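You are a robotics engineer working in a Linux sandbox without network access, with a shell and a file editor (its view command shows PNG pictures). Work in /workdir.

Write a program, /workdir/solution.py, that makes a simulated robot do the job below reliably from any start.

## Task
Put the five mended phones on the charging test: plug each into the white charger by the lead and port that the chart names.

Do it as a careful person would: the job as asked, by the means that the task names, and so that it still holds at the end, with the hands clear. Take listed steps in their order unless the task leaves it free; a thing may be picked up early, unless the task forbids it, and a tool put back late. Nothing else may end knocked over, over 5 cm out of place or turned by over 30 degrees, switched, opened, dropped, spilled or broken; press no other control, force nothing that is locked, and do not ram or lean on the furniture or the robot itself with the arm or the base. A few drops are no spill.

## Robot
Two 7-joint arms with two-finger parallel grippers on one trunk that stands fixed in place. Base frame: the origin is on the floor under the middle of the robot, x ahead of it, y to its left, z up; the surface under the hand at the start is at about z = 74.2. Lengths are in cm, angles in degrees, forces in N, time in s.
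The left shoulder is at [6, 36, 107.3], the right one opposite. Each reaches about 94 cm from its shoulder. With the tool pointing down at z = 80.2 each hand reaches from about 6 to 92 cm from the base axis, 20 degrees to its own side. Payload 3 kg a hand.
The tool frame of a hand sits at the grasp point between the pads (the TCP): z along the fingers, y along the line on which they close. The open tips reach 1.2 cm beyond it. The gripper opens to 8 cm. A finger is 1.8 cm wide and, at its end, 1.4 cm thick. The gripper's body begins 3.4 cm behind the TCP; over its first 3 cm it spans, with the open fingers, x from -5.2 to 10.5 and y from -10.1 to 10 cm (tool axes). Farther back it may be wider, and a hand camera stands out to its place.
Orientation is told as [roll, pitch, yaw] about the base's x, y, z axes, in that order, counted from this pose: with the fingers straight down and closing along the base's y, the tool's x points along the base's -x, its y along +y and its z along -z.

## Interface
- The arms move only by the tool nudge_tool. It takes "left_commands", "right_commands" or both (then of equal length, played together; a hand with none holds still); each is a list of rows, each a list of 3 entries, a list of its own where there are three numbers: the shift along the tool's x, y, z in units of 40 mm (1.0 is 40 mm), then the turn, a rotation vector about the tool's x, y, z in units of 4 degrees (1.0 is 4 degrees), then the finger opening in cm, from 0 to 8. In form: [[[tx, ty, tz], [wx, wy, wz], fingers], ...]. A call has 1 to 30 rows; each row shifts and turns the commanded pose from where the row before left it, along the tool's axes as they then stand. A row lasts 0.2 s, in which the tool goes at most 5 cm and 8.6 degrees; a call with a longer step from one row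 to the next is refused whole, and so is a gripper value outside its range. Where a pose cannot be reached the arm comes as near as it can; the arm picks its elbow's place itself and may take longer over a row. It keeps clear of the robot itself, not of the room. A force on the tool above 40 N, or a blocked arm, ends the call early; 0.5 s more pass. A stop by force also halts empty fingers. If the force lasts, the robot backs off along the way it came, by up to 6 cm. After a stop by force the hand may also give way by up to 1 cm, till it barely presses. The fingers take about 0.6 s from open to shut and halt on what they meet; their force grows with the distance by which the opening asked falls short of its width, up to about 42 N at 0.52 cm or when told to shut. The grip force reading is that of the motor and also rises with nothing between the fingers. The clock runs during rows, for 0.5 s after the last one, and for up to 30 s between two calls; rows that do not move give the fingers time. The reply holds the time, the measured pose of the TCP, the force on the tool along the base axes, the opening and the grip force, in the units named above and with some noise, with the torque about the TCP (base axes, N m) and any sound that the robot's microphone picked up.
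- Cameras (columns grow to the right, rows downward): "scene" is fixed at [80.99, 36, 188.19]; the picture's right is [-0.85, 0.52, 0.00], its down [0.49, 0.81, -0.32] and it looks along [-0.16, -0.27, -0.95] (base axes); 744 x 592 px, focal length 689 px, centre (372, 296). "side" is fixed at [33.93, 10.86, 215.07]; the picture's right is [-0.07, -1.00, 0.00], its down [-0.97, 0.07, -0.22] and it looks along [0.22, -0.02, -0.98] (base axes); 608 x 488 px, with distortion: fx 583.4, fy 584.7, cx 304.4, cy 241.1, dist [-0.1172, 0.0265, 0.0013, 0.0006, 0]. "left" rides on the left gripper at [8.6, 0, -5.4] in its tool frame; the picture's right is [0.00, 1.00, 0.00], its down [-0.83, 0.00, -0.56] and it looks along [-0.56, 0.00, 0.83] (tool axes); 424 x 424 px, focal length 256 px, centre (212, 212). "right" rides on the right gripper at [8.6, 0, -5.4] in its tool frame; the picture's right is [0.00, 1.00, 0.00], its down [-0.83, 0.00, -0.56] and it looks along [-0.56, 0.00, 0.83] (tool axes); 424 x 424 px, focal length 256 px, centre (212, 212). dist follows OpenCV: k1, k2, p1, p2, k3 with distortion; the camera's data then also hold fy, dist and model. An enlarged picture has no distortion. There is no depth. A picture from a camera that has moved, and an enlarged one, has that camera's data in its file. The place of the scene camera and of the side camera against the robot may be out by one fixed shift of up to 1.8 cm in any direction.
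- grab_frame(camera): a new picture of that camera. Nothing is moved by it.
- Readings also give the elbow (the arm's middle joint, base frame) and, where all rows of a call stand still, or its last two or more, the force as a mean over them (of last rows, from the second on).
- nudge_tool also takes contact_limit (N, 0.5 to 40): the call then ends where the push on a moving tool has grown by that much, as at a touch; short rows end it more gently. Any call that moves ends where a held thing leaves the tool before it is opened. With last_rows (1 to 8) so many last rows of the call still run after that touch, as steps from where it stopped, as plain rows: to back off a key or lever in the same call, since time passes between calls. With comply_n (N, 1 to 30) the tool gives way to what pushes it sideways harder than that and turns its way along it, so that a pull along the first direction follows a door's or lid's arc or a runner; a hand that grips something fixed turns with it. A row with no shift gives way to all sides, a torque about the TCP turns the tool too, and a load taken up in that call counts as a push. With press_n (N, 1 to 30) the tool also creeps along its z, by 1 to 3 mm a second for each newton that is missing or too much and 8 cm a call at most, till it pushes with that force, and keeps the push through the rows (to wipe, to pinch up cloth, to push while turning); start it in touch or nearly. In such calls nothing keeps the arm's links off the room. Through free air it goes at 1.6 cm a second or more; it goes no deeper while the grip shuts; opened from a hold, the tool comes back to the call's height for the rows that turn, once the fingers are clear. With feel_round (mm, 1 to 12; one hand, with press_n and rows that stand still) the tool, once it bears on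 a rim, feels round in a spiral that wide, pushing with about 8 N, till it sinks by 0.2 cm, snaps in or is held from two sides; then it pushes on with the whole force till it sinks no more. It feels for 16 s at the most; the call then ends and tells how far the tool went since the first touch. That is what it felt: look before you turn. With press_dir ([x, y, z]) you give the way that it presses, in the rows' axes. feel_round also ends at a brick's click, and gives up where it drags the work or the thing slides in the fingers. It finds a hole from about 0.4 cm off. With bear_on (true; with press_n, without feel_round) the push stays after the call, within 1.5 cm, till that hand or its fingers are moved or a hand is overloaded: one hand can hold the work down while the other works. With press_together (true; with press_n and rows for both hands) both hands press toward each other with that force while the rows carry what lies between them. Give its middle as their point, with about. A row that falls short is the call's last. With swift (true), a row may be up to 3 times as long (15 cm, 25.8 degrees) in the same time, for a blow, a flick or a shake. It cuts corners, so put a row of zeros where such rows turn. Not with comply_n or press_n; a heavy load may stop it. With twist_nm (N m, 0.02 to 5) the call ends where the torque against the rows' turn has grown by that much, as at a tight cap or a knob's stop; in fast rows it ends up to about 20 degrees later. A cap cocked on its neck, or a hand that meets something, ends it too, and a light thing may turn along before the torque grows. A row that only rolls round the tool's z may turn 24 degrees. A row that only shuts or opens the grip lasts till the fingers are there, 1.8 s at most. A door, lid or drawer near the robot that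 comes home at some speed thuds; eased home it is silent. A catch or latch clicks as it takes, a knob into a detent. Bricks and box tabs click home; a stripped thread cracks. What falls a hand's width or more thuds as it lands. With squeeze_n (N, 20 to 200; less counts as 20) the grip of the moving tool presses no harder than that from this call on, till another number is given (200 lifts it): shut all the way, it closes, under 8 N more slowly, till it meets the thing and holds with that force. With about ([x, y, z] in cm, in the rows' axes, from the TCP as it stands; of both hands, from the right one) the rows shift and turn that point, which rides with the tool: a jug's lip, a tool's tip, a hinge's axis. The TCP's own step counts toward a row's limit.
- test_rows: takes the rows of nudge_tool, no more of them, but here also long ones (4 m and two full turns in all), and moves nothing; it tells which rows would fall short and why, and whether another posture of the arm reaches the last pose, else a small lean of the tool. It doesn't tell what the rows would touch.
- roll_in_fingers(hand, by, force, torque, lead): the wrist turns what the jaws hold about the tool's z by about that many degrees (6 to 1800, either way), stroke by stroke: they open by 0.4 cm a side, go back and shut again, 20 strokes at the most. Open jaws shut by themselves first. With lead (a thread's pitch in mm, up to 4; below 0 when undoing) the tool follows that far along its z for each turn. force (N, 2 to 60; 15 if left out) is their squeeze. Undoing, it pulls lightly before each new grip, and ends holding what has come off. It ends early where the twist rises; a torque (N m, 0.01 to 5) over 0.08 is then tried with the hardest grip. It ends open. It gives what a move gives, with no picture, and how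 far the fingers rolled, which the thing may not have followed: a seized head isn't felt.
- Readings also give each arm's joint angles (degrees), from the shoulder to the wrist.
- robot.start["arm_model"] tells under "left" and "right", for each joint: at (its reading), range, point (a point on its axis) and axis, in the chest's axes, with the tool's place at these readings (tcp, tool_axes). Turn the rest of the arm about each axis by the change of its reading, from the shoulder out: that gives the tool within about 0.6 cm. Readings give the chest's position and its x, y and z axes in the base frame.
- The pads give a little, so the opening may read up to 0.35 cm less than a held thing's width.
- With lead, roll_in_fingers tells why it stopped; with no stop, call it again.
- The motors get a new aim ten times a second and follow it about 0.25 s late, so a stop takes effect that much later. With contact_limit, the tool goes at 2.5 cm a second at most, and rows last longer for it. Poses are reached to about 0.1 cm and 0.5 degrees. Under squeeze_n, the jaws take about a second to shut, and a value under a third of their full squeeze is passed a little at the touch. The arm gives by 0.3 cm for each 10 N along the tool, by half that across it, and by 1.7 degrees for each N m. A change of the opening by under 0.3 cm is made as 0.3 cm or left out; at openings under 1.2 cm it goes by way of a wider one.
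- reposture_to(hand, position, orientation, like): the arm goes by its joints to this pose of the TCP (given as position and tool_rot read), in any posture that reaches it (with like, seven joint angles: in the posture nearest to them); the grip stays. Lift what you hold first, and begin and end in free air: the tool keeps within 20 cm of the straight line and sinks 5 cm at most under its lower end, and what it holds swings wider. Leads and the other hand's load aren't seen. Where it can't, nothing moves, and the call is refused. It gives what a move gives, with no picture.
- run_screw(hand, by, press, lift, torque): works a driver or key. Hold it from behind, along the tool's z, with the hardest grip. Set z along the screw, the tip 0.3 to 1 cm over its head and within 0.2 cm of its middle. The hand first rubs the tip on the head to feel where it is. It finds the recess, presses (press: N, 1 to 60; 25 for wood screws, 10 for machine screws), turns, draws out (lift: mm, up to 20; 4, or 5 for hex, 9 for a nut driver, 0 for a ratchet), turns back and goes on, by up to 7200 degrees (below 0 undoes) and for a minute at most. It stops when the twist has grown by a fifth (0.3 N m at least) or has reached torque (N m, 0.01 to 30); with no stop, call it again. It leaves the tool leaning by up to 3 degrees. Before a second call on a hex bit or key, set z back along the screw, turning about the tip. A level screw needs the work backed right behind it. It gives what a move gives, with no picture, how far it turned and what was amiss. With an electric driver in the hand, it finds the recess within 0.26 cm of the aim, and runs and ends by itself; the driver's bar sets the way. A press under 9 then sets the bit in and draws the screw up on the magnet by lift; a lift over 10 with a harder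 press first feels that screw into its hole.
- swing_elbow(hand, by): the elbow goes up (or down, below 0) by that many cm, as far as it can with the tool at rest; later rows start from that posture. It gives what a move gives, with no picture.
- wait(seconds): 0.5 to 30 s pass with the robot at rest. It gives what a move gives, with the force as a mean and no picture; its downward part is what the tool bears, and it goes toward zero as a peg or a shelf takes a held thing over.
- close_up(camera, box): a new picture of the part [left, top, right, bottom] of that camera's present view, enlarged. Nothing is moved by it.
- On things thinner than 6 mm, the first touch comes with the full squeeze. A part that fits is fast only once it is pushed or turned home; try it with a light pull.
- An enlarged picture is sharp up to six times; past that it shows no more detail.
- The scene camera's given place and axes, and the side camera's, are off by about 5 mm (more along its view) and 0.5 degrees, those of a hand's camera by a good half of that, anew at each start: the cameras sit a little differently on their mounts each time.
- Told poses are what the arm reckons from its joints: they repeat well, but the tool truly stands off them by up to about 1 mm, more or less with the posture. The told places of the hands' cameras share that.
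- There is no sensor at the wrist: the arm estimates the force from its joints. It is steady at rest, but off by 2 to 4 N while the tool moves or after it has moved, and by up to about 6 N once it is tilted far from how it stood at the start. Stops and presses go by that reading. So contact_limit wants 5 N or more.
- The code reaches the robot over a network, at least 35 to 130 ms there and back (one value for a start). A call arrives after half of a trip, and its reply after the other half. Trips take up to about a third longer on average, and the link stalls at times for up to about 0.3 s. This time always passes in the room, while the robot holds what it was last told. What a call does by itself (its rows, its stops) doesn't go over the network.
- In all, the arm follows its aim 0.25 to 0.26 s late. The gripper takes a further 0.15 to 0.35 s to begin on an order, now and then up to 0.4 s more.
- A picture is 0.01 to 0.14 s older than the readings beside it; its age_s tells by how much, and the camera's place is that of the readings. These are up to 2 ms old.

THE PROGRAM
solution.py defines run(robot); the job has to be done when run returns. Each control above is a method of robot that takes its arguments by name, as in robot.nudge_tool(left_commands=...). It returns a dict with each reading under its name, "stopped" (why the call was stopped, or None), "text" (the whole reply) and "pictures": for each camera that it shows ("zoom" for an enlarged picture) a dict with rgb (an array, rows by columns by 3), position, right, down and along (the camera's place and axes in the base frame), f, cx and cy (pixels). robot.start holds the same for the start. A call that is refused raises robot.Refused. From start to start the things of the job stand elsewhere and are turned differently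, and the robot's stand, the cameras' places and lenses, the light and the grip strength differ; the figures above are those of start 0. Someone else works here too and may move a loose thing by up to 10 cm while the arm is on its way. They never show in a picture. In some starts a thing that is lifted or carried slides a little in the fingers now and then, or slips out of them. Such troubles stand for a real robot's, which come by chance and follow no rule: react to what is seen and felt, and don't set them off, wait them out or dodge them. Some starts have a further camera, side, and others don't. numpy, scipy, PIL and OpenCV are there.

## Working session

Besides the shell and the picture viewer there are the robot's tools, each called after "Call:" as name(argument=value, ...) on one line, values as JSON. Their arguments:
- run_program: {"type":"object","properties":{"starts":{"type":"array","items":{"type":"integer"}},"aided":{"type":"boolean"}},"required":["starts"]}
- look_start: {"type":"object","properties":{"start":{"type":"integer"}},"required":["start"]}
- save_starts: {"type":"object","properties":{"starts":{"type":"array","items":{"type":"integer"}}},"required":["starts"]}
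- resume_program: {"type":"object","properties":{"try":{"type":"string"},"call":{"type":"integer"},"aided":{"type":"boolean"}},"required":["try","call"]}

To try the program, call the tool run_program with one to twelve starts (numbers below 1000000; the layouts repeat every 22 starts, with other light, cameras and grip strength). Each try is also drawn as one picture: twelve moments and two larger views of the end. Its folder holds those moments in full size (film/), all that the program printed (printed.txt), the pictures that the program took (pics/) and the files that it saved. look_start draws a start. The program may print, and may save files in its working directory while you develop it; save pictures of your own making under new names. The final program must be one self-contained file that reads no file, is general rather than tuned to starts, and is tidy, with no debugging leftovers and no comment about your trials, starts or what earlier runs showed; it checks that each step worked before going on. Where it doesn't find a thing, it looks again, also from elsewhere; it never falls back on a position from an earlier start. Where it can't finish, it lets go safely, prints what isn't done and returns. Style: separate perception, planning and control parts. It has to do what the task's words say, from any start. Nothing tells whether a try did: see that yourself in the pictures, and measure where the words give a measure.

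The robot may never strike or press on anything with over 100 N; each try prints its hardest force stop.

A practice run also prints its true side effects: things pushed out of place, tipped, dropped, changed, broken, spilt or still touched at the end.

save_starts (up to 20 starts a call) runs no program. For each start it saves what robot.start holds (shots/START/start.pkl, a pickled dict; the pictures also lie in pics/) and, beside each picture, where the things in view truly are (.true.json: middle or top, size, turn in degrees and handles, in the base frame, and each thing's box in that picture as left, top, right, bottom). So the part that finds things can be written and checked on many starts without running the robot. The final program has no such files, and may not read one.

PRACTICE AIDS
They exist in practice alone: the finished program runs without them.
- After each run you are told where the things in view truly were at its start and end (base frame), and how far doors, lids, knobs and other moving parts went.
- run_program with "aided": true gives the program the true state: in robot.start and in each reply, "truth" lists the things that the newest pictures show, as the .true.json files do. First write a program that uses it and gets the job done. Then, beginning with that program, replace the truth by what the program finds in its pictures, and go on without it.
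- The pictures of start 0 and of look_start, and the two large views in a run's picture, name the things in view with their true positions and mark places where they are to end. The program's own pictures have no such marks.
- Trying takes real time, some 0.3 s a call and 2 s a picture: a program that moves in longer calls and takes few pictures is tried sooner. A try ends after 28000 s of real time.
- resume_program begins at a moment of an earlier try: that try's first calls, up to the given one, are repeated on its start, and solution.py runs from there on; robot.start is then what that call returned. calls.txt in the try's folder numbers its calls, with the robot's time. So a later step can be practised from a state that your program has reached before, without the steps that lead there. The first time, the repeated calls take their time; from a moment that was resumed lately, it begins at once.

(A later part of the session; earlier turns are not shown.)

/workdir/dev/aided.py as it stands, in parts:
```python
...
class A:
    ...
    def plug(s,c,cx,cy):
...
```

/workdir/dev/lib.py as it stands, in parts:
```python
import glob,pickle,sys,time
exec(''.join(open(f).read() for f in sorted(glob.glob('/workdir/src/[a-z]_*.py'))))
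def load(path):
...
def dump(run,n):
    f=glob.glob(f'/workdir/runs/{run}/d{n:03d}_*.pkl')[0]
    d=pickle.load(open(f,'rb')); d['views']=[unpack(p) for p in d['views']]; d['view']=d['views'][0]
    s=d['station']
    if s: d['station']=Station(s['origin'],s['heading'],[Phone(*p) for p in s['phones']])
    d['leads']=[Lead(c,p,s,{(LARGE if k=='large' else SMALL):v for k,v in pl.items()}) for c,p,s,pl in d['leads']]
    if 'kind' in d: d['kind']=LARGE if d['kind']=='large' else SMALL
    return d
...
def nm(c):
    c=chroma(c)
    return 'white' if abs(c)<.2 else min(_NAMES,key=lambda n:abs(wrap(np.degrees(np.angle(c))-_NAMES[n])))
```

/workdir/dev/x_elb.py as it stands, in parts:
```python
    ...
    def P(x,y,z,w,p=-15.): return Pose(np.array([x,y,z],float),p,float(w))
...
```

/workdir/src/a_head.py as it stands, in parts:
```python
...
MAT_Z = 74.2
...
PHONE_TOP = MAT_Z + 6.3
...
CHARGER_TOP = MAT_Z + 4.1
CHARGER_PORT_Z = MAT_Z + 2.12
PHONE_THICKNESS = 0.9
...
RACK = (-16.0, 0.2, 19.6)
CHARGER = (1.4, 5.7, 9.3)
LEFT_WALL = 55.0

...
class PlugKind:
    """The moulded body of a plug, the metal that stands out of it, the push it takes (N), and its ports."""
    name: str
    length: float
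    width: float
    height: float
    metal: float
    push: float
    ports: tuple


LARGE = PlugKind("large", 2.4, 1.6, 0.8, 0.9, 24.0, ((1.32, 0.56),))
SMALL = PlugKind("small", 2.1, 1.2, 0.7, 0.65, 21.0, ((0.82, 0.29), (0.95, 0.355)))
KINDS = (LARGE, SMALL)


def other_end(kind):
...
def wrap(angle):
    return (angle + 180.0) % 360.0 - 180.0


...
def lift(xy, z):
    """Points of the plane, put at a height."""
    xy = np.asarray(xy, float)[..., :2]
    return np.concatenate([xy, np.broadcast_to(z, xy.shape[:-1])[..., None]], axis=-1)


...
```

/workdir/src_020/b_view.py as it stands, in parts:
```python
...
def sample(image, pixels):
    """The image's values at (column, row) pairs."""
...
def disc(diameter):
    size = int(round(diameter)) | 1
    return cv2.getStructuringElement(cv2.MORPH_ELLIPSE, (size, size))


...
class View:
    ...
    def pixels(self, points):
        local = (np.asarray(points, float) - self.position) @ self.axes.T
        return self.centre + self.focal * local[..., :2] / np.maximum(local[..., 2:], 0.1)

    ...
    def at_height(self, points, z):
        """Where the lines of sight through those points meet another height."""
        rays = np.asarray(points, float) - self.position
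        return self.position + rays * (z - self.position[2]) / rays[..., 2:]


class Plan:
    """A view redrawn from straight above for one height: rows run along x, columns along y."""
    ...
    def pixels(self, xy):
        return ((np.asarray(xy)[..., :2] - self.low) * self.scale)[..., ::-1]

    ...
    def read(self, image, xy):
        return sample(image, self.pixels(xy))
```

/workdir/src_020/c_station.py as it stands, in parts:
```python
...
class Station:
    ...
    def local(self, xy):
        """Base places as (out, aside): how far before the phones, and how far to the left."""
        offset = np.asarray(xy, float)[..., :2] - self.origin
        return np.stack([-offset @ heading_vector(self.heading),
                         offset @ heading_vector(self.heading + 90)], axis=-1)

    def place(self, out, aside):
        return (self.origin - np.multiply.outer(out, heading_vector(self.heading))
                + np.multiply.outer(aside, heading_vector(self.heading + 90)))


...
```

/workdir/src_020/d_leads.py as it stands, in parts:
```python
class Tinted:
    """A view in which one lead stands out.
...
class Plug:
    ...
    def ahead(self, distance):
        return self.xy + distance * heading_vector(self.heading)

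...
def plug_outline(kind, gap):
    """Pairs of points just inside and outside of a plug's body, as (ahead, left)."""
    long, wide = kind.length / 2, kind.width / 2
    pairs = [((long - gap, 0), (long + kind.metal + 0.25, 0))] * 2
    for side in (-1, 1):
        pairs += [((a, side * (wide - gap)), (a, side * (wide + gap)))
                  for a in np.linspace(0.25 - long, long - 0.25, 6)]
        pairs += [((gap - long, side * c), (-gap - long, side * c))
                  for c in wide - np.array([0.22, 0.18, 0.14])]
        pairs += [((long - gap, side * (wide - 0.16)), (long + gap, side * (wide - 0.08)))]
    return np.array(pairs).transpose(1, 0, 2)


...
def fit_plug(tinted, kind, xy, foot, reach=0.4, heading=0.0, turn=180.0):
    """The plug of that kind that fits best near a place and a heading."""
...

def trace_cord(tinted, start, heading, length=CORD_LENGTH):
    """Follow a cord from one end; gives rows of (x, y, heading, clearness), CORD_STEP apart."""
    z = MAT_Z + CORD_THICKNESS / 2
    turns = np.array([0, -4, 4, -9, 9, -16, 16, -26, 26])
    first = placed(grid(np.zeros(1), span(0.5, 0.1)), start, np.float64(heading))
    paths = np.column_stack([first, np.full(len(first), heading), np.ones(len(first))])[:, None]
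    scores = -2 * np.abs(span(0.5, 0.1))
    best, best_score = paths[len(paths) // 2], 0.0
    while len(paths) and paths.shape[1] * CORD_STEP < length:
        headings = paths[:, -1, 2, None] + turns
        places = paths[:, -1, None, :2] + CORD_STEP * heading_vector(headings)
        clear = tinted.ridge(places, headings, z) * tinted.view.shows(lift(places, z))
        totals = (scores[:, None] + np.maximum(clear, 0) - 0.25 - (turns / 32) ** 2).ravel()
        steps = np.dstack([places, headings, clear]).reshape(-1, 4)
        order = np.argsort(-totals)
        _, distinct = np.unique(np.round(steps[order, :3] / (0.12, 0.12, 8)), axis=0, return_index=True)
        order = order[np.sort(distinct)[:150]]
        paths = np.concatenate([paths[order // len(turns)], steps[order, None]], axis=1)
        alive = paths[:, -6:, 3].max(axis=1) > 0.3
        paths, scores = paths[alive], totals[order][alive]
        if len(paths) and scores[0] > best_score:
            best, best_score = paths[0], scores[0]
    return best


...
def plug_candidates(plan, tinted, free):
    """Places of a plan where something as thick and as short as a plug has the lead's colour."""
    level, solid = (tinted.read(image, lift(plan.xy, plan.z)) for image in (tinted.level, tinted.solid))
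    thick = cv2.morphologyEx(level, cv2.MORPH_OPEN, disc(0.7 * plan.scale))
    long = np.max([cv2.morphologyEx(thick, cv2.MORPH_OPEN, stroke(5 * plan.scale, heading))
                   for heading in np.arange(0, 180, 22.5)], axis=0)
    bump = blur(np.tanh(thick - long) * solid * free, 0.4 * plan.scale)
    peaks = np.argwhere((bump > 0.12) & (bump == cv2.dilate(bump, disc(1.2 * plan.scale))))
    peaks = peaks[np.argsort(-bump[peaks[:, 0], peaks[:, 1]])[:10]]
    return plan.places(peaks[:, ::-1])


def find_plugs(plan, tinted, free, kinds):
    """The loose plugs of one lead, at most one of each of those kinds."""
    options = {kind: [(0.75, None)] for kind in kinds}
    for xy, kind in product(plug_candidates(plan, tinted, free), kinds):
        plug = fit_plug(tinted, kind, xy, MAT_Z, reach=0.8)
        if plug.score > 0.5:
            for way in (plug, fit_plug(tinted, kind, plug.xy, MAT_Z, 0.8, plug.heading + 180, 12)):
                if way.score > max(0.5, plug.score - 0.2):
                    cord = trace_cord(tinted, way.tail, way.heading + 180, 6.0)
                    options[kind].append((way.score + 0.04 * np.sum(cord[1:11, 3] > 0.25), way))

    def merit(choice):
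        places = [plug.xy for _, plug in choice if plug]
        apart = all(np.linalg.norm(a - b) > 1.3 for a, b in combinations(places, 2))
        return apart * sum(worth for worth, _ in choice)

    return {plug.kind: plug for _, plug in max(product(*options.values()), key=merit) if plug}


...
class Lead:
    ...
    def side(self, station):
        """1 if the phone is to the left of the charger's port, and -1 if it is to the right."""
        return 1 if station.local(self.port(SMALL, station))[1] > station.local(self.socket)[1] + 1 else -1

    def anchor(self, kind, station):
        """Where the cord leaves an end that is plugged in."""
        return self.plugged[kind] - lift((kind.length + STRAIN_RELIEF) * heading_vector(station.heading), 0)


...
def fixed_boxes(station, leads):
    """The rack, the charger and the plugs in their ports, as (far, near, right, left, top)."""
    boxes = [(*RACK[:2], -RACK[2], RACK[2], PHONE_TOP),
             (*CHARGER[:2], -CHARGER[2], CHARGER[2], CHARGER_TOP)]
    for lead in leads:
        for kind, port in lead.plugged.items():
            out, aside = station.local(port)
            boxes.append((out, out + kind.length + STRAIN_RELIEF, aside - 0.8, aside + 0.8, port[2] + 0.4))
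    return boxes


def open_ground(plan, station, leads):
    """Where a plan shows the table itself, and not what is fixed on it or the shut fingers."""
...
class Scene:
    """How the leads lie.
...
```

View /workdir/v/t.png

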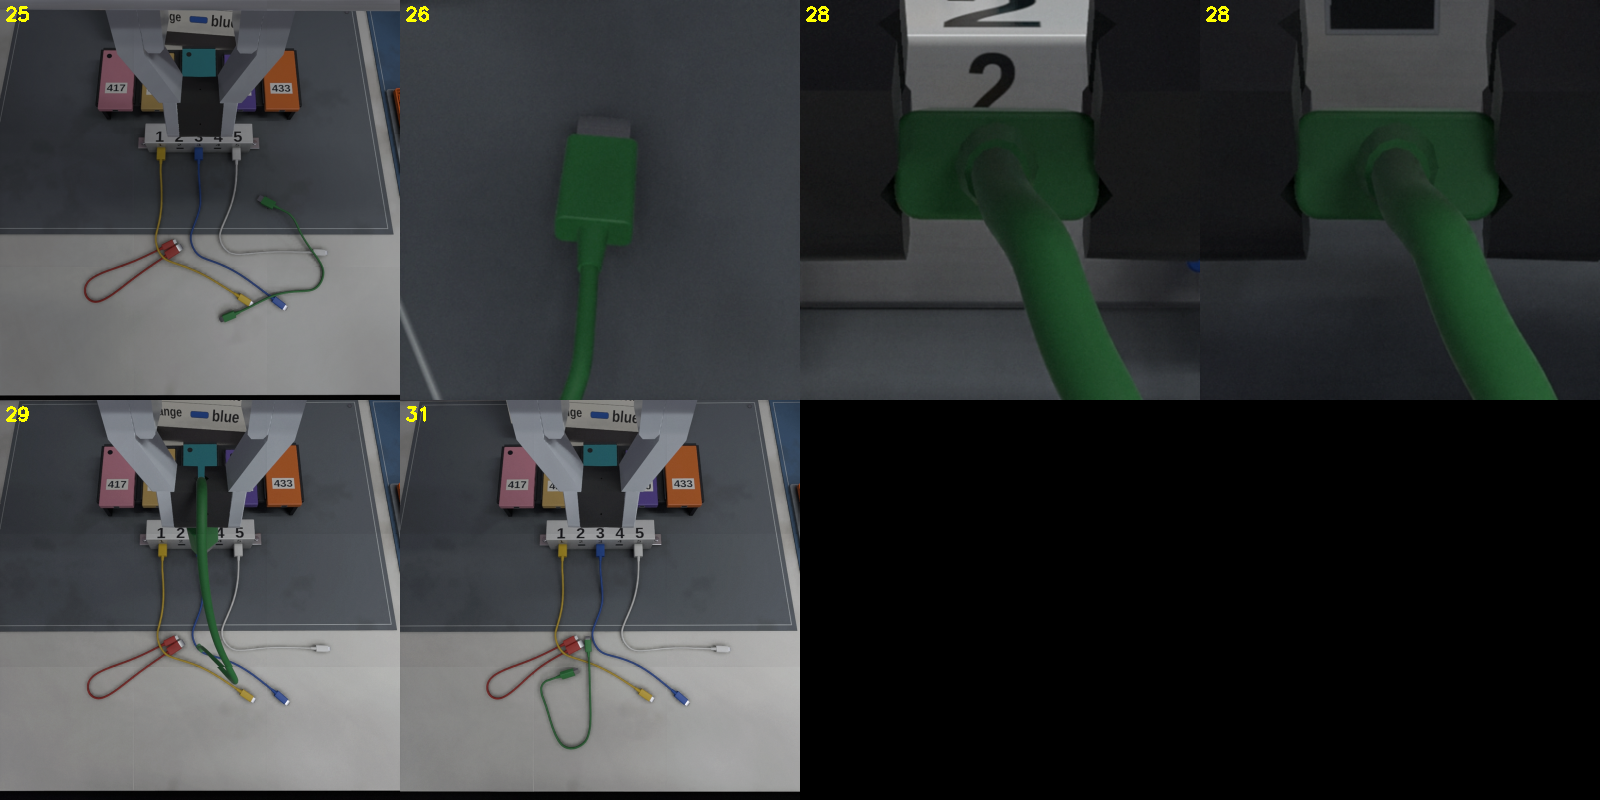

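```bash
cd /workdir && cat dev/x_base.py | head -40; cat > dev/edge.py <<'E'
exec(open('/workdir/dev/lib.py').read())
for run in sorted(glob.glob('/workdir/runs/024*')):
    r=run.split('/')[-1]; d=dump(r,1); st=d['station']; v=d['view']
    us=np.arange(15,30,.05); vs=np.arange(-30,30,.5)
    g=np.median(sample(v.rgb,v.pixels(lift(st.place(us[:,None],vs[None]),MAT_Z))).mean(-1),axis=1)
    vs2=np.arange(-50,55,.1); us2=np.arange(12,20,.5)
    p=lift(st.place(us2[None],vs2[:,None]),MAT_Z); h=np.median(sample(v.rgb,v.pixels(p)).mean(-1),axis=1)
    dh=np.diff(h)
    print(r,round(us[np.argmax(np.diff(g)*(us[1:]>22.2))],2),round(g[20],2),round(g[-20],2),'sides',round(vs2[np.argmin(dh*(vs2[1:]<-30))],1),round(vs2[np.argmax(dh*(vs2[1:]>30))],1),st.origin.round(2),round(st.heading,2))
E
python dev/edge.py
```

```text
class _R:
    def yaw(s,h,p): return p.yaw
def _arms(robot):
    A=Arms.__new__(Arms); A.robot=robot; A.state=robot.start; A.reach=_R(); A.fingers={'left':0.,'right':0.}; A.hand='left'; A.heard=set()
    if 'left_position' not in A.state: A.state=robot.wait(seconds=.5)
    return A
def _tr(robot,y0):
    r=robot.close_up(camera='left',box=[170,250,250,330])
    return [(t['centre'],t['yaw'],t['tilt']) for t in r.get('truth') or [] if 'plug' in t['name'] and abs(t['centre'][1]-y0)<1 and t['centre'][2]>79]
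024_start25 28.2 0.28 0.57 sides -36.5 34.7 [66.12 -1.19] -0.27
024_start39 26.8 0.26 0.56 sides -36.2 32.3 [80.67 13.69] -0.19
024_start46 22.2 0.27 0.53 sides -36.5 30.6 [76.14  9.  ] 0.33
024_start48 23.95 0.19 0.48 sides -36.1 31.7 [66.    8.86] 0.32
024_start50 22.15 0.3 0.6 sides -36.0 31.4 [81.2   3.71] 0.16
024_start52 22.15 0.3 0.61 sides -36.0 37.5 [76.1  13.68] 0.02
024_start54 27.0 0.27 0.56 sides -35.3 31.8 [70.84 -1.01] 0.23
024_start57 24.5 0.27 0.58 sides -36.4 30.4 [75.67 -1.07] 0.21
```

```bash
cd /workdir && cat > dev/edge.py <<'E'
exec(open('/workdir/dev/lib.py').read())
for run in sorted(glob.glob('/workdir/runs/024*')):
    r=run.split('/')[-1]; d=dump(r,1); st=d['station']; v=d['view']
    us=np.arange(15,30,.05); vs=np.arange(-30,30,.5)
    g=np.median(sample(v.rgb,v.pixels(lift(st.place(us[:,None],vs[None]),MAT_Z))).mean(-1),axis=1)
    e=us[np.nonzero(g<(g[20]+g[-20])/2)[0][-1]]
    cx=np.round((st.origin[0]-1.2)/5)*5+1.2
    print(r,round(e,2),'true-based',round(e+cx-st.origin[0],2),st.origin.round(2))
E
python dev/edge.py; grep -h "STEP" -A2 runs/024*/log.txt | grep -E "STEP|touch" | paste - - | grep -E "at \[2[1-5]" | sed -E 's/.*STEP (\w+) (\w+).*cord (\S+) at (\[[^]]*\]).*head \S+ \S+ (\S+).*touch/\1 \2 \3 \4 \5/' | sort -t[ -k2 | tr '\n' ';' | cut -c1-2000
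```

```text
024_start25 21.8 true-based 21.88 [66.12 -1.19]
024_start39 21.3 true-based 21.83 [80.67 13.69]
024_start46 22.0 true-based 22.06 [76.14  9.  ]
024_start48 21.55 true-based 21.75 [66.    8.86]
024_start50 21.9 true-based 21.9 [81.2   3.71]
024_start52 22.15 true-based 22.25 [76.1  13.68]
024_start54 21.75 true-based 22.11 [70.84 -1.01]
024_start57 21.7 true-based 22.23 [75.67 -1.07]
[110 211s]   touch 0.02	[143 289s] STEP white large right cost 18.99 cord 0.0 at [24.29, -10.7] pitch/turn/head -15.0 0.0 52 goal None way [([27.0, -20.0], 80), ([25.0, -7.0], 40)];[119 222s]   touch 0.03	[152 298s] STEP white large right cost 19.17 cord 0.0 at [24.62, -11.9] pitch/turn/head -15.0 0.0 64 goal None way [([25.0, -21.0], 90), ([25.0, -7.0], 45)];yellow large 0.0 [21.58, -5.95] 101 0.01;green large 4.0 [21.96, 13.76] -4 0.04;yellow large 0.0 [22.05, 0.46] 84 0.04;red large 0.0 [22.1, 19.65] -97 0.01;white large 0.0 [22.22, -15.84] 121 0.03;white small 0.0 [22.33, -21.42] -84 -0.0;white small 0.0 [22.6, -21.52] -87 -0.03;white small 2.0 [22.66, -17.48] -84 0.09;white large 0.0 [22.95, -13.81] 75 0.03;red large 0.0 [23.52, 15.5] -108 0.05;white large 0.0 [24.54, -11.53] 91 -0.2;red large 0.0 [24.81, 15.04] -83 -0.17;[375 807s]   touch 0.72	[390 817s] STEP green large left cost 60.46 cord 10.0 at [24.47, 15.42] pitch/turn/head -15.0 0.0 26 goal ([26.5, -15.0], 0) way [];[402 830s]   touch -0.19	[432 878s] STEP red small right cost 34.8 cord 5.0 at [25.41, 0.49] pitch/turn/head 0.0 0.0 90 goal ([21.2, 14.1], 80) way [];[477 1052s]   touch -0.0	[511 1134s] STEP red large left cost 40.74 cord 3.0 at [21.72, 13.67] pitch/turn/head 0.0 0.0 -76 goal ([20.7, -15.0], 0) way [([38.0, -7.0], -89), ([37.0, -20.0], -34)];[502 1072s]   touch -0.19	[534 1122s] STEP blue small left cost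 35.0 cord 0.0 at [24.19, -21.28] pitch/turn/head -15.0 0.0 -102 goal None way [];[548 1232s]   touch 0.02	[594 1326s] STEP red small left cost 35.0 cord 0.0 at [24.44, 16.44] pitch/turn/head -15.0 0.0 64 goal None way [];[599 1340s]   touch -0.17	[631 1387s] STEP yellow small left cost 27.69 cord 9.0 at [25.97, 4.9] pitch/turn/head 0.0 0.0 -98 goal ([15.9, 14.6], 80) way [];[662 1447s]   touch 0.03	[694 1495s] STEP white small left cost 0.0 cord 0.0 at [25.2, -21.74] pitch/turn/head -15.0 0.0 -92 goal None way [];[79 135s]   touch 0.01	[112 208s] STEP red large left cost 28.46 cord 0.0 at
```

```bash
cd /workdir && cat > dev/bias.py <<'E'
import sys,glob,re,ast,numpy as np,pickle
R={}
for r in sorted(sum([glob.glob(f'/workdir/runs/{g}') for g in sys.argv[1:]],[])):
    rows=[]
    for l in open(r+'/log.txt'):
        m=re.search(r'ORDERS (\[.*?\])',l)
        if m: o=ast.literal_eval(m[1]); cx=round((o[0]-1.2)/5)*5+1.2; cy=round((o[1]+1)/5)*5-1
        m=re.search(r'STEP (\w+) (\w+) (\w+)',l)
        if m: cur=m; n=0
        m=re.search(r'port d\d+ (\[.*?\])',l)
        if m: p=np.array(ast.literal_eval(m[1]))
        m=re.search(r'held d\d+ (\[.*?\]) up (\S+) roll (\S+) score (\S+)(?: true (\[.*?\]) up (\S+))?',l)
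        if m: h=m
        m=re.search(r'seat (\w+) .* pushes (.*)',l)
        if m and n==0:
            n=1; L=cur[2]=='large'
            v={'green':(3.6,15.2),'red':(-3.6,7.6),'yellow':(7.2,0),'white':(-7.2,-7.6),'blue':(0,-15.2)}[cur[1]][0 if L else 1]
            e=p-(cx-5.7*L,cy+v,76.4 if L else 80.05)
            he=np.subtract(ast.literal_eval(h[1]),ast.literal_eval(h[5])) if h[5] else (np.nan,np.nan)
            pe=float(h[2])-float(h[6]) if h[5] else np.nan
            first='s' in m[2].split()[0] or float(m[2].split()[0])<(1.95 if L else 1.6) and len(m[2].split())==1
            R.setdefault((cur[2],cur[3]),[]).append([*e,*he,pe,float(h[4]),first])
            if not first: print(r[-7:],cur[1],cur[2],cur[3],e.round(2),np.round(he,2),pe,h[4],m[2][:40])
for k,v in sorted(R.items()):
    v=np.array(v,float); print(k,len(v),'mean',np.nanmean(v,0).round(2),'sd',np.nanstd(v,0).round(2)[:7],'minscore',v[:,6].min())
E
python dev/bias.py '024*'
```

```text
start25 blue small left [-0.1   0.09 -0.01] [-0.25  0.04] -0.5 0.99 1.73 1.32s
start39 green large left [0.03 0.1  0.  ] [ 0.19 -0.09] -0.5 0.89 1.71 1.00s
start46 white small left [-0.07 -0.02  0.01] [-0.08  0.05] 5.0 0.89 1.76 1.17s
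start48 white large right [ 0.01  0.06 -0.11] [-0.15  0.07] -0.5 0.87 2.06 2.06 2.10 2.26 2.04
start48 red large left [0.03 0.08 0.06] [-0.02 -0.05] -0.5 0.96 1.73 1.21s~
start48 white small left [-0.27  0.03  0.06] [-0.12  0.03] -0.5 0.95 1.37 1.11s
start48 red small right [-0.1   0.04 -0.08] [-0.04  0.02] -1.0 0.98 1.76 1.75 1.75 1.74 1.20s
start48 blue small right [-0.02  0.05 -0.08] [-0.19  0.07] -1.5 0.98 1.67 1.34s
start48 yellow small right [-0.1   0.05 -0.1 ] [-0.21  0.07] -1.5 0.98 1.65 1.25s
start50 yellow small left [ 0.01 -0.05 -0.05] [ 0.  -0.1] -0.5 0.99 1.69 1.03s
start52 red large left [-0.14  0.    0.01] [-0.15  0.08] -2.0 0.96 1.61 1.21s
start54 yellow large right [ 0.03  0.03 -0.23] [-0.07  0.02] -1.5 0.99 1.46 1.30s
start54 green large left [-0.05  0.06 -0.02] [ 0.1 -0.1] 0.0 0.99 1.68 1.25s
start57 yellow large right [-0.1   0.06 -0.09] [-0.02  0.02] -1.5 0.98 1.47 1.13s
start57 white large right [-0.03  0.04 -0.13] [-0.1   0.05] -2.0 0.94 1.98 1.43 1.29s
start57 white small right [-0.11  0.07 -0.05] [-0.06  0.05] -0.5 0.97 1.78 1.75 1.73 1.69 1.31 1.34 1.30
start57 red small right [-0.15  0.03 -0.1 ] [-0.03 -0.01] 1.5 0.98 1.67 1.42 0.85s
('large', 'left') 27 mean [-0.05  0.02  0.03 -0.01  0.01 -0.94  0.96  0.85] sd [0.07 0.06 0.03 0.09 0.06 0.68 0.04] minscore 0.85
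('large', 'right') 13 mean [-0.03 -0.01 -0.14 -0.04  0.01 -1.12  0.94  0.69] sd [0.09 0.1  0.12 0.09 0.11 0.62 0.05] minscore 0.86
('small', 'left') 27 mean [-0.07  0.04  0.02 -0.1   0.04 -0.28  0.97  0.85] sd [0.09 0.06 0.04 0.08 0.05 1.14 0.04] minscore 0.8
('small', 'right') 8 mean [-0.04  0.01 -0.07 -0.09  0.04 -0.5   0.96  0.38] sd [0.12 0.06 0.03 0.08 0.03 0.97 0.04] minscore 0.87
```

```bash
cd /workdir && cp -r src src_024 && cat dev/t_held.py && ls dev
```

```text
exec(open('/workdir/dev/lib.py').read())
level=tool_axes(GRASP_PITCH,0.); ims=[]
for pat in sys.argv[1:]:
  for f in sorted(glob.glob(f'/workdir/runs/{pat}/d*_held.pkl')):
    run=f.split('/')[-2]; n=int(f.split('/')[-1][1:4]); d=dump(run,n); k=d['kind']; h=d['hand']; st=d['state']
    r,p,y=st[h+'_tool_rot']; ax=tool_axes(p,y,r); pos=np.array(st[h+'_position'])
    vs=d['views']
    if np.abs(vs[0].position).max()>20: vs=[View(v.rgb,(v.position-pos)@ax,CAMERA_AXES,v.focal,v.centre) for v in vs]
    a,u=hold_of(k); us=np.array([a,0,u])@level
    t0=time.time(); m,(up,ro),sc=fit_held_plug(vs,k,us,level)
    name=nm(d['colour']); T=[t for n_,t in d['truth'].items() if name in n_ and 'plug' in n_ and ('large' in n_)==(k is LARGE)][0]
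    fl=abs(wrap(T['yaw']+90))>90; tu=T["tilt"]-90
    tm=(np.array(T['centre'])-k.metal/2*np.array([1,0,np.sin(np.radians(tu))])-pos)@ax
    e=(m-tm)@level.T; nose=e[2]+np.radians(up-tu)*(k.length/2+k.metal); pr=((us-tm)@level.T)[2]-np.radians(tu)*(k.length/2+k.metal)
    print(run,n,name[:3],k.name[0],'fit',((m-us)@level.T).round(2)[::2],"up",up,"roll",ro,"%.1fs"%(time.time()-t0),"true up",tu,'sc %.2f'%sc,'err x %.2f nose z %.2f | prior %.2f'%(e[0],nose,pr),'***' if abs(nose)>.28 or abs(up-tu)>4 else '')
aided.py
base.py
bias.py
build.sh
crop.py
edge.py
elb.py
fing.py
geo1.py
hand.py
lg.sh
lib.py
mont.py
ortho.py
seats.py
see.py
show.py
t2.py
t3.py
t4.py
t5.py
t6.py
t7.py
t_held.py
t_leads.py
t_station.py
tile.py
touches.py
tr.py
tr.sh
track.py
wrap.py
ww.py
x_base.py
x_elb.py
x_peck.py
```

```bash
cd /workdir && python - <<'E'
import re
def sub(f,a,b,n=1):
    s=open(f).read(); assert s.count(a)>=1,(f,a); open(f,'w').write(s.replace(a,b) if n==0 else s.replace(a,b,n))
f='src/a_head.py'
sub(f,"CHARGER_PORT_Z = MAT_Z + 2.12","CHARGER_PORT_Z = MAT_Z + 2.2")
sub(f,"LEFT_WALL = 55.0","MAT_EDGE = 22.0\nLEFT_WALL = 55.0")
sub(f,"""    ports: tuple

""","""    ports: tuple

    @property
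    def on_edge(self):
        \"\"\"The shape of such a plug when it stands on its narrow side.\"\"\"
        return replace(self, width=self.height, height=self.width)

""")
f='src/d_leads.py'
sub(f,"""        pairs += [((gap - long, side * c), (-gap - long, side * c))
                  for c in wide - np.array([0.22, 0.18, 0.14])]
""","""        pairs += [((gap - long, side * c), (-gap - long, side * max(c, 0.38)))
                  for c in wide - np.array([0.22, 0.18, 0.14])]
""")
sub(f,'''def trace_cord(''','''def fit_loose_plug(tinted, kind, xy, heading=0.0, turn=180.0):
    """The plug that fits best on the table near a place, lying flat or else on its edge."""
    flat = fit_plug(tinted, kind, xy, MAT_Z, 0.8, heading, turn)
    if flat.score > 0.8:
        return flat
    on_edge = fit_plug(tinted, kind.on_edge, xy, MAT_Z, 0.8, heading, turn)
    return replace(on_edge, kind=kind, score=on_edge.score - 0.1) if on_edge.score - 0.1 > flat.score else flat


def trace_cord(''')
sub(f,"plug = fit_plug(tinted, kind, xy, MAT_Z, reach=0.8)\n        if plug.score > 0.5:","plug = fit_loose_plug(tinted, kind, xy)\n        if plug.score > 0.5 and plan.read(np.float32(free), plug.xy) > 0:")
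sub(f,"fit_plug(tinted, kind, plug.xy, MAT_Z, 0.8, plug.heading + 180, 12)","fit_loose_plug(tinted, kind, plug.xy, plug.heading + 180, 12)")
sub(f,'''    """The rack, the charger and the plugs in their ports, as (far, near, right, left, top)."""
    boxes = [(*RACK[:2], -RACK[2], RACK[2], PHONE_TOP),
             (*CHARGER[:2], -CHARGER[2], CHARGER[2], CHARGER_TOP)]
''','''    """The rack, the charger, its feet and the plugs in their ports, as (far, near, right, left, top)."""
    boxes = [(far, near, -half, half, top) for (far, near, half), top in
             ((RACK, PHONE_TOP), (CHARGER, CHARGER_TOP), (CHARGER_FEET, MAT_Z + 0.5))]
''')
sub('src/a_head.py',"MAT_EDGE = 22.0","CHARGER_FEET = (2.0, 5.0, 11.7)\nMAT_EDGE = 22.0")
E
cat > dev/t_scene.py <<'E'
exec(open('/workdir/dev/lib.py').read())
# t_scene.py GLOB [n...] : plug finding against truth
from multiprocessing import Pool
def one(f):
    run=f.split('/')[-2]; n=int(f.split('/')[-1][1:4]); d=dump(run,n); st=d['station']
    t0=time.time(); sc=Scene(d['view'],st,d['leads']); o=[]; N=0
    for l in d['leads']:
        for k in KINDS:
            if k in l.plugged: continue
            p=sc.plugs.get((l,k)); tr=[t for a,t in d['truth'].items() if nm(l.colour) in a and 'plug' in a and ('large' in a)==(k is LARGE) and t['_call']>=d['call']-10]
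            tag=nm(l.colour)[0]+k.name[0].upper(); N+=1
            if p and tr:
                e=np.linalg.norm(p.ahead(k.metal/2)-tr[0]['centre'][:2]); a=abs(wrap(2*(p.heading-tr[0]['yaw']-90)))/2
                if e>.8 or a>12: o.append(f"ERR {tag} {st.local(p.xy).round()} {p.score:.2f} d{e:.1f} a{a:.0f}")
                elif p.score<.6: o.append(f"weak {tag} {p.score:.2f}")
            elif p: o.append(f"?? {tag} {st.local(p.xy).round()} {p.score:.2f}")
            elif tr: o.append(f"miss {tag} {st.local(tr[0]['centre']).round()} z{tr[0]['centre'][2]} t{tr[0]['tilt']}")
    return run,n,o,N,time.time()-t0
fs=sorted(glob.glob(f'/workdir/runs/{sys.argv[1]}/d*_scene.pkl'))
if sys.argv[2:]: fs=[f for f in fs if str(int(f.split('/')[-1][1:4])) in sys.argv[2:]]
cv2.setNumThreads(1)
with Pool(2) as P:
    R=P.map(one,fs,1)
for run,n,o,N,t in R:
    if o: print(run[-7:],n,'; '.join(o))
print(len(R),'scenes',sum(r[3] for r in R),'plugs',sum(len(r[2]) for r in R),'bad','mean t',np.mean([r[4] for r in R]).round(1))
E
OMP_NUM_THREADS=1 python dev/t_scene.py '024_start57'
```

```text
start57 46 miss wS [37. -9.] z74.6 t90
start57 50 miss wS [37. -9.] z74.6 t90
start57 54 miss wS [37. -9.] z74.6 t90
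start57 58 miss wS [37. -9.] z74.6 t90
start57 60 miss wS [37. -9.] z74.6 t90
start57 64 miss wS [37. -9.] z74.6 t90
start57 65 miss wS [37. -9.] z74.6 t90
start57 67 miss wS [37. -9.] z74.6 t90
start57 69 miss wS [37. -9.] z74.6 t90
start57 70 miss wS [37. -9.] z74.6 t90
start57 72 miss wS [37. -9.] z74.6 t90
start57 74 miss wS [ 35. -13.] z74.7 t80
start57 75 miss wS [ 35. -13.] z74.7 t80
start57 76 ERR wS [ 35. -13.] 0.80 d0.4 a87
start57 77 miss wS [ 35. -13.] z74.7 t80
start57 78 miss wS [ 35. -13.] z74.7 t80
start57 79 miss wS [ 35. -13.] z74.7 t80
start57 80 ERR wS [ 35. -13.] 0.80 d0.4 a87
start57 81 miss wS [ 35. -13.] z74.7 t80
start57 83 ERR wS [ 33. -11.] 0.56 d0.3 a40
start57 84 miss wS [ 33. -11.] z74.9 t63
start57 85 ERR wS [ 33. -11.] 0.74 d0.3 a28
start57 87 ERR wS [ 33. -11.] 0.54 d0.2 a39
start57 88 miss wS [ 33. -11.] z74.9 t63
start57 89 ERR wS [ 33. -11.] 0.72 d0.3 a28
start57 91 ERR wS [ 33. -11.] 0.55 d0.2 a40
40 scenes 122 plugs 26 bad mean t 3.2
```

```bash
cd /workdir && cat > dev/t8.py <<'E'
exec(open('/workdir/dev/lib.py').read())
run=sys.argv[1]; col=sys.argv[2]
for n in sys.argv[3:]:
    d=dump(run,int(n)); st=d['station']; v=d['view']; l=[l for l in d['leads'] if nm(l.colour)==col][0]
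    corners = st.place(np.array([50, 50, -10, -10]), np.array([-42, 48, -42, 48]))
    plan = Plan(v, MAT_Z + 0.5, corners.min(axis=0), corners.max(axis=0), 10); free=open_ground(plan,st,d['leads']); T=Tinted(v,l.colour)
    t=[t for a,t in d['truth'].items() if col in a and 'plug' in a and 'large' not in a][0]; xy=np.array(t['centre'][:2])
    c=plug_candidates(plan,T,free); dd=np.linalg.norm(c-xy,axis=1)
    tr=trace_cord(T,v.at_height(l.anchor(LARGE,st),MAT_Z+.17)[:2],st.heading+180)
    a,b=fit_plug(T,SMALL,xy,MAT_Z,.8),fit_plug(T,SMALL.on_edge,xy,MAT_Z,.8)
    print(n,'cands',len(c),'nearest',np.argmin(dd),dd.min().round(1),'flat %.2f %.0f edge %.2f %.0f'%(a.score,a.heading,b.score,b.heading),'trace',len(tr)*.5,'end dist',np.linalg.norm(tr[-1,:2]-xy).round(1),'head %.0f'%wrap(tr[-1,2]))
E
python dev/t8.py 024_start57 white 46 50 64 65 66 67 74 75 76 77 78 83 84 85 87
```

```text
46 cands 10 nearest 9 8.0 flat 0.35 176 edge 0.74 -12 trace 30.0 end dist 3.5 head 160
50 cands 8 nearest 5 3.9 flat 0.39 177 edge 0.79 -10 trace 30.0 end dist 3.7 head 158
64 cands 6 nearest 5 15.6 flat 0.38 173 edge 0.89 160 trace 30.0 end dist 3.8 head 160
65 cands 5 nearest 4 17.9 flat 0.40 -23 edge 0.79 159 trace 15.0 end dist 16.0 head 157
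66 cands 8 nearest 1 0.6 flat 0.38 165 edge 0.93 162 trace 16.0 end dist 16.2 head 131
67 cands 4 nearest 2 11.8 flat 0.39 165 edge 0.90 161 trace 30.0 end dist 24.5 head 90
74 cands 5 nearest 3 22.8 flat 0.42 -152 edge 0.84 -156 trace 16.5 end dist 15.7 head 169
75 cands 5 nearest 4 22.9 flat 0.33 49 edge 0.75 -162 trace 16.0 end dist 15.8 head 169
76 cands 6 nearest 2 0.4 flat 0.28 -64 edge 0.89 -152 trace 16.5 end dist 16.3 head 147
77 cands 4 nearest 1 6.8 flat 0.39 -157 edge 0.84 -159 trace 17.5 end dist 16.3 head 143
78 cands 4 nearest 1 24.6 flat 0.41 -151 edge 0.83 -156 trace 30.0 end dist 3.9 head -160
83 cands 8 nearest 1 0.5 flat 0.50 -139 edge 0.66 -141 trace 18.5 end dist 13.4 head 177
84 cands 8 nearest 5 5.9 flat 0.34 -152 edge 0.52 -158 trace 30.0 end dist 26.6 head 88
85 cands 8 nearest 1 0.2 flat 0.74 -129 edge 0.64 -129 trace 30.0 end dist 3.5 head -123
87 cands 5 nearest 1 0.3 flat 0.47 -137 edge 0.64 -140 trace 17.5 end dist 14.2 head 155
```

```bash
cd /workdir && python - <<'E'
def sub(f,a,b,n=1):
    s=open(f).read(); assert s.count(a)>=1,(f,a); open(f,'w').write(s.replace(a,b,n))
f='src/d_leads.py'
sub(f,"""    thick = cv2.morphologyEx(level, cv2.MORPH_OPEN, disc(0.7 * plan.scale))
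""","""    thick = np.mean([cv2.morphologyEx(level, cv2.MORPH_OPEN, disc(width * plan.scale)) for width in (0.5, 0.7)], axis=0)
""")
E
python dev/t8.py 024_start57 white 46 50 64 65 66 67 74 75 76 77 78 83 84 85 87 | cut -c1-30
sed -i 's/for width in (0.5, 0.7)\]/for width in (0.5,)]/' src/d_leads.py; python dev/t8.py 024_start57 white 46 50 64 65 66 67 74 75 76 77 78 83 84 85 87 | cut -c1-30
```

```text
46 cands 10 nearest 1 0.4 flat
50 cands 10 nearest 9 0.8 flat
64 cands 9 nearest 5 0.6 flat 
65 cands 8 nearest 4 17.2 flat
66 cands 10 nearest 1 0.4 flat
67 cands 7 nearest 0 0.3 flat 
74 cands 7 nearest 5 16.9 flat
75 cands 6 nearest 3 21.5 flat
76 cands 8 nearest 1 0.2 flat 
77 cands 6 nearest 1 0.3 flat 
78 cands 5 nearest 2 0.4 flat 
83 cands 10 nearest 2 0.5 flat
84 cands 10 nearest 6 5.9 flat
85 cands 9 nearest 1 0.2 flat 
87 cands 6 nearest 1 0.3 flat 
46 cands 10 nearest 1 0.4 flat
50 cands 10 nearest 1 0.7 flat
64 cands 10 nearest 0 0.6 flat
65 cands 10 nearest 7 1.0 flat
66 cands 10 nearest 1 0.2 flat
67 cands 6 nearest 0 0.3 flat 
74 cands 8 nearest 2 0.6 flat 
75 cands 9 nearest 7 1.0 flat 
76 cands 9 nearest 1 0.1 flat 
77 cands 7 nearest 0 0.3 flat 
78 cands 8 nearest 0 0.3 flat 
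83 cands 10 nearest 2 0.5 flat
84 cands 10 nearest 7 6.0 flat
85 cands 10 nearest 1 0.3 flat
87 cands 8 nearest 1 0.3 flat 
```

```bash
cd /workdir && python - <<'E'
def sub(f,a,b,n=1):
    s=open(f).read(); assert s.count(a)>=1,(f,a); open(f,'w').write(s.replace(a,b,n))
f='src/d_leads.py'
sub(f,"""    thick = np.mean([cv2.morphologyEx(level, cv2.MORPH_OPEN, disc(width * plan.scale)) for width in (0.5,)], axis=0)
""","""    thick = cv2.morphologyEx(level, cv2.MORPH_OPEN, disc(0.5 * plan.scale))
""")
sub('dev/lib.py',"glob.glob('/workdir/src/[a-z]_*.py')","glob.glob('/workdir/'+__import__('os').environ.get('SRC','src')+'/[a-z]_*.py')")
E
export OMP_NUM_THREADS=1; time python dev/t_scene.py '024*' > v/new.txt; SRC=src_024 python dev/t_scene.py '024*' > v/old.txt; diff v/old.txt v/new.txt | grep -v start57 | grep '^[<>]'; echo; grep -v start57 v/new.txt; grep start57 v/new.txt | cut -c8- | tr '\n' ';'
```

```text
Still running in the background as job /tmp/bash_jobs.1000/9cd17fe944f5 (pid 6488).
real	7m1.336s
user	13m31.665s
sys	0m16.282s
```

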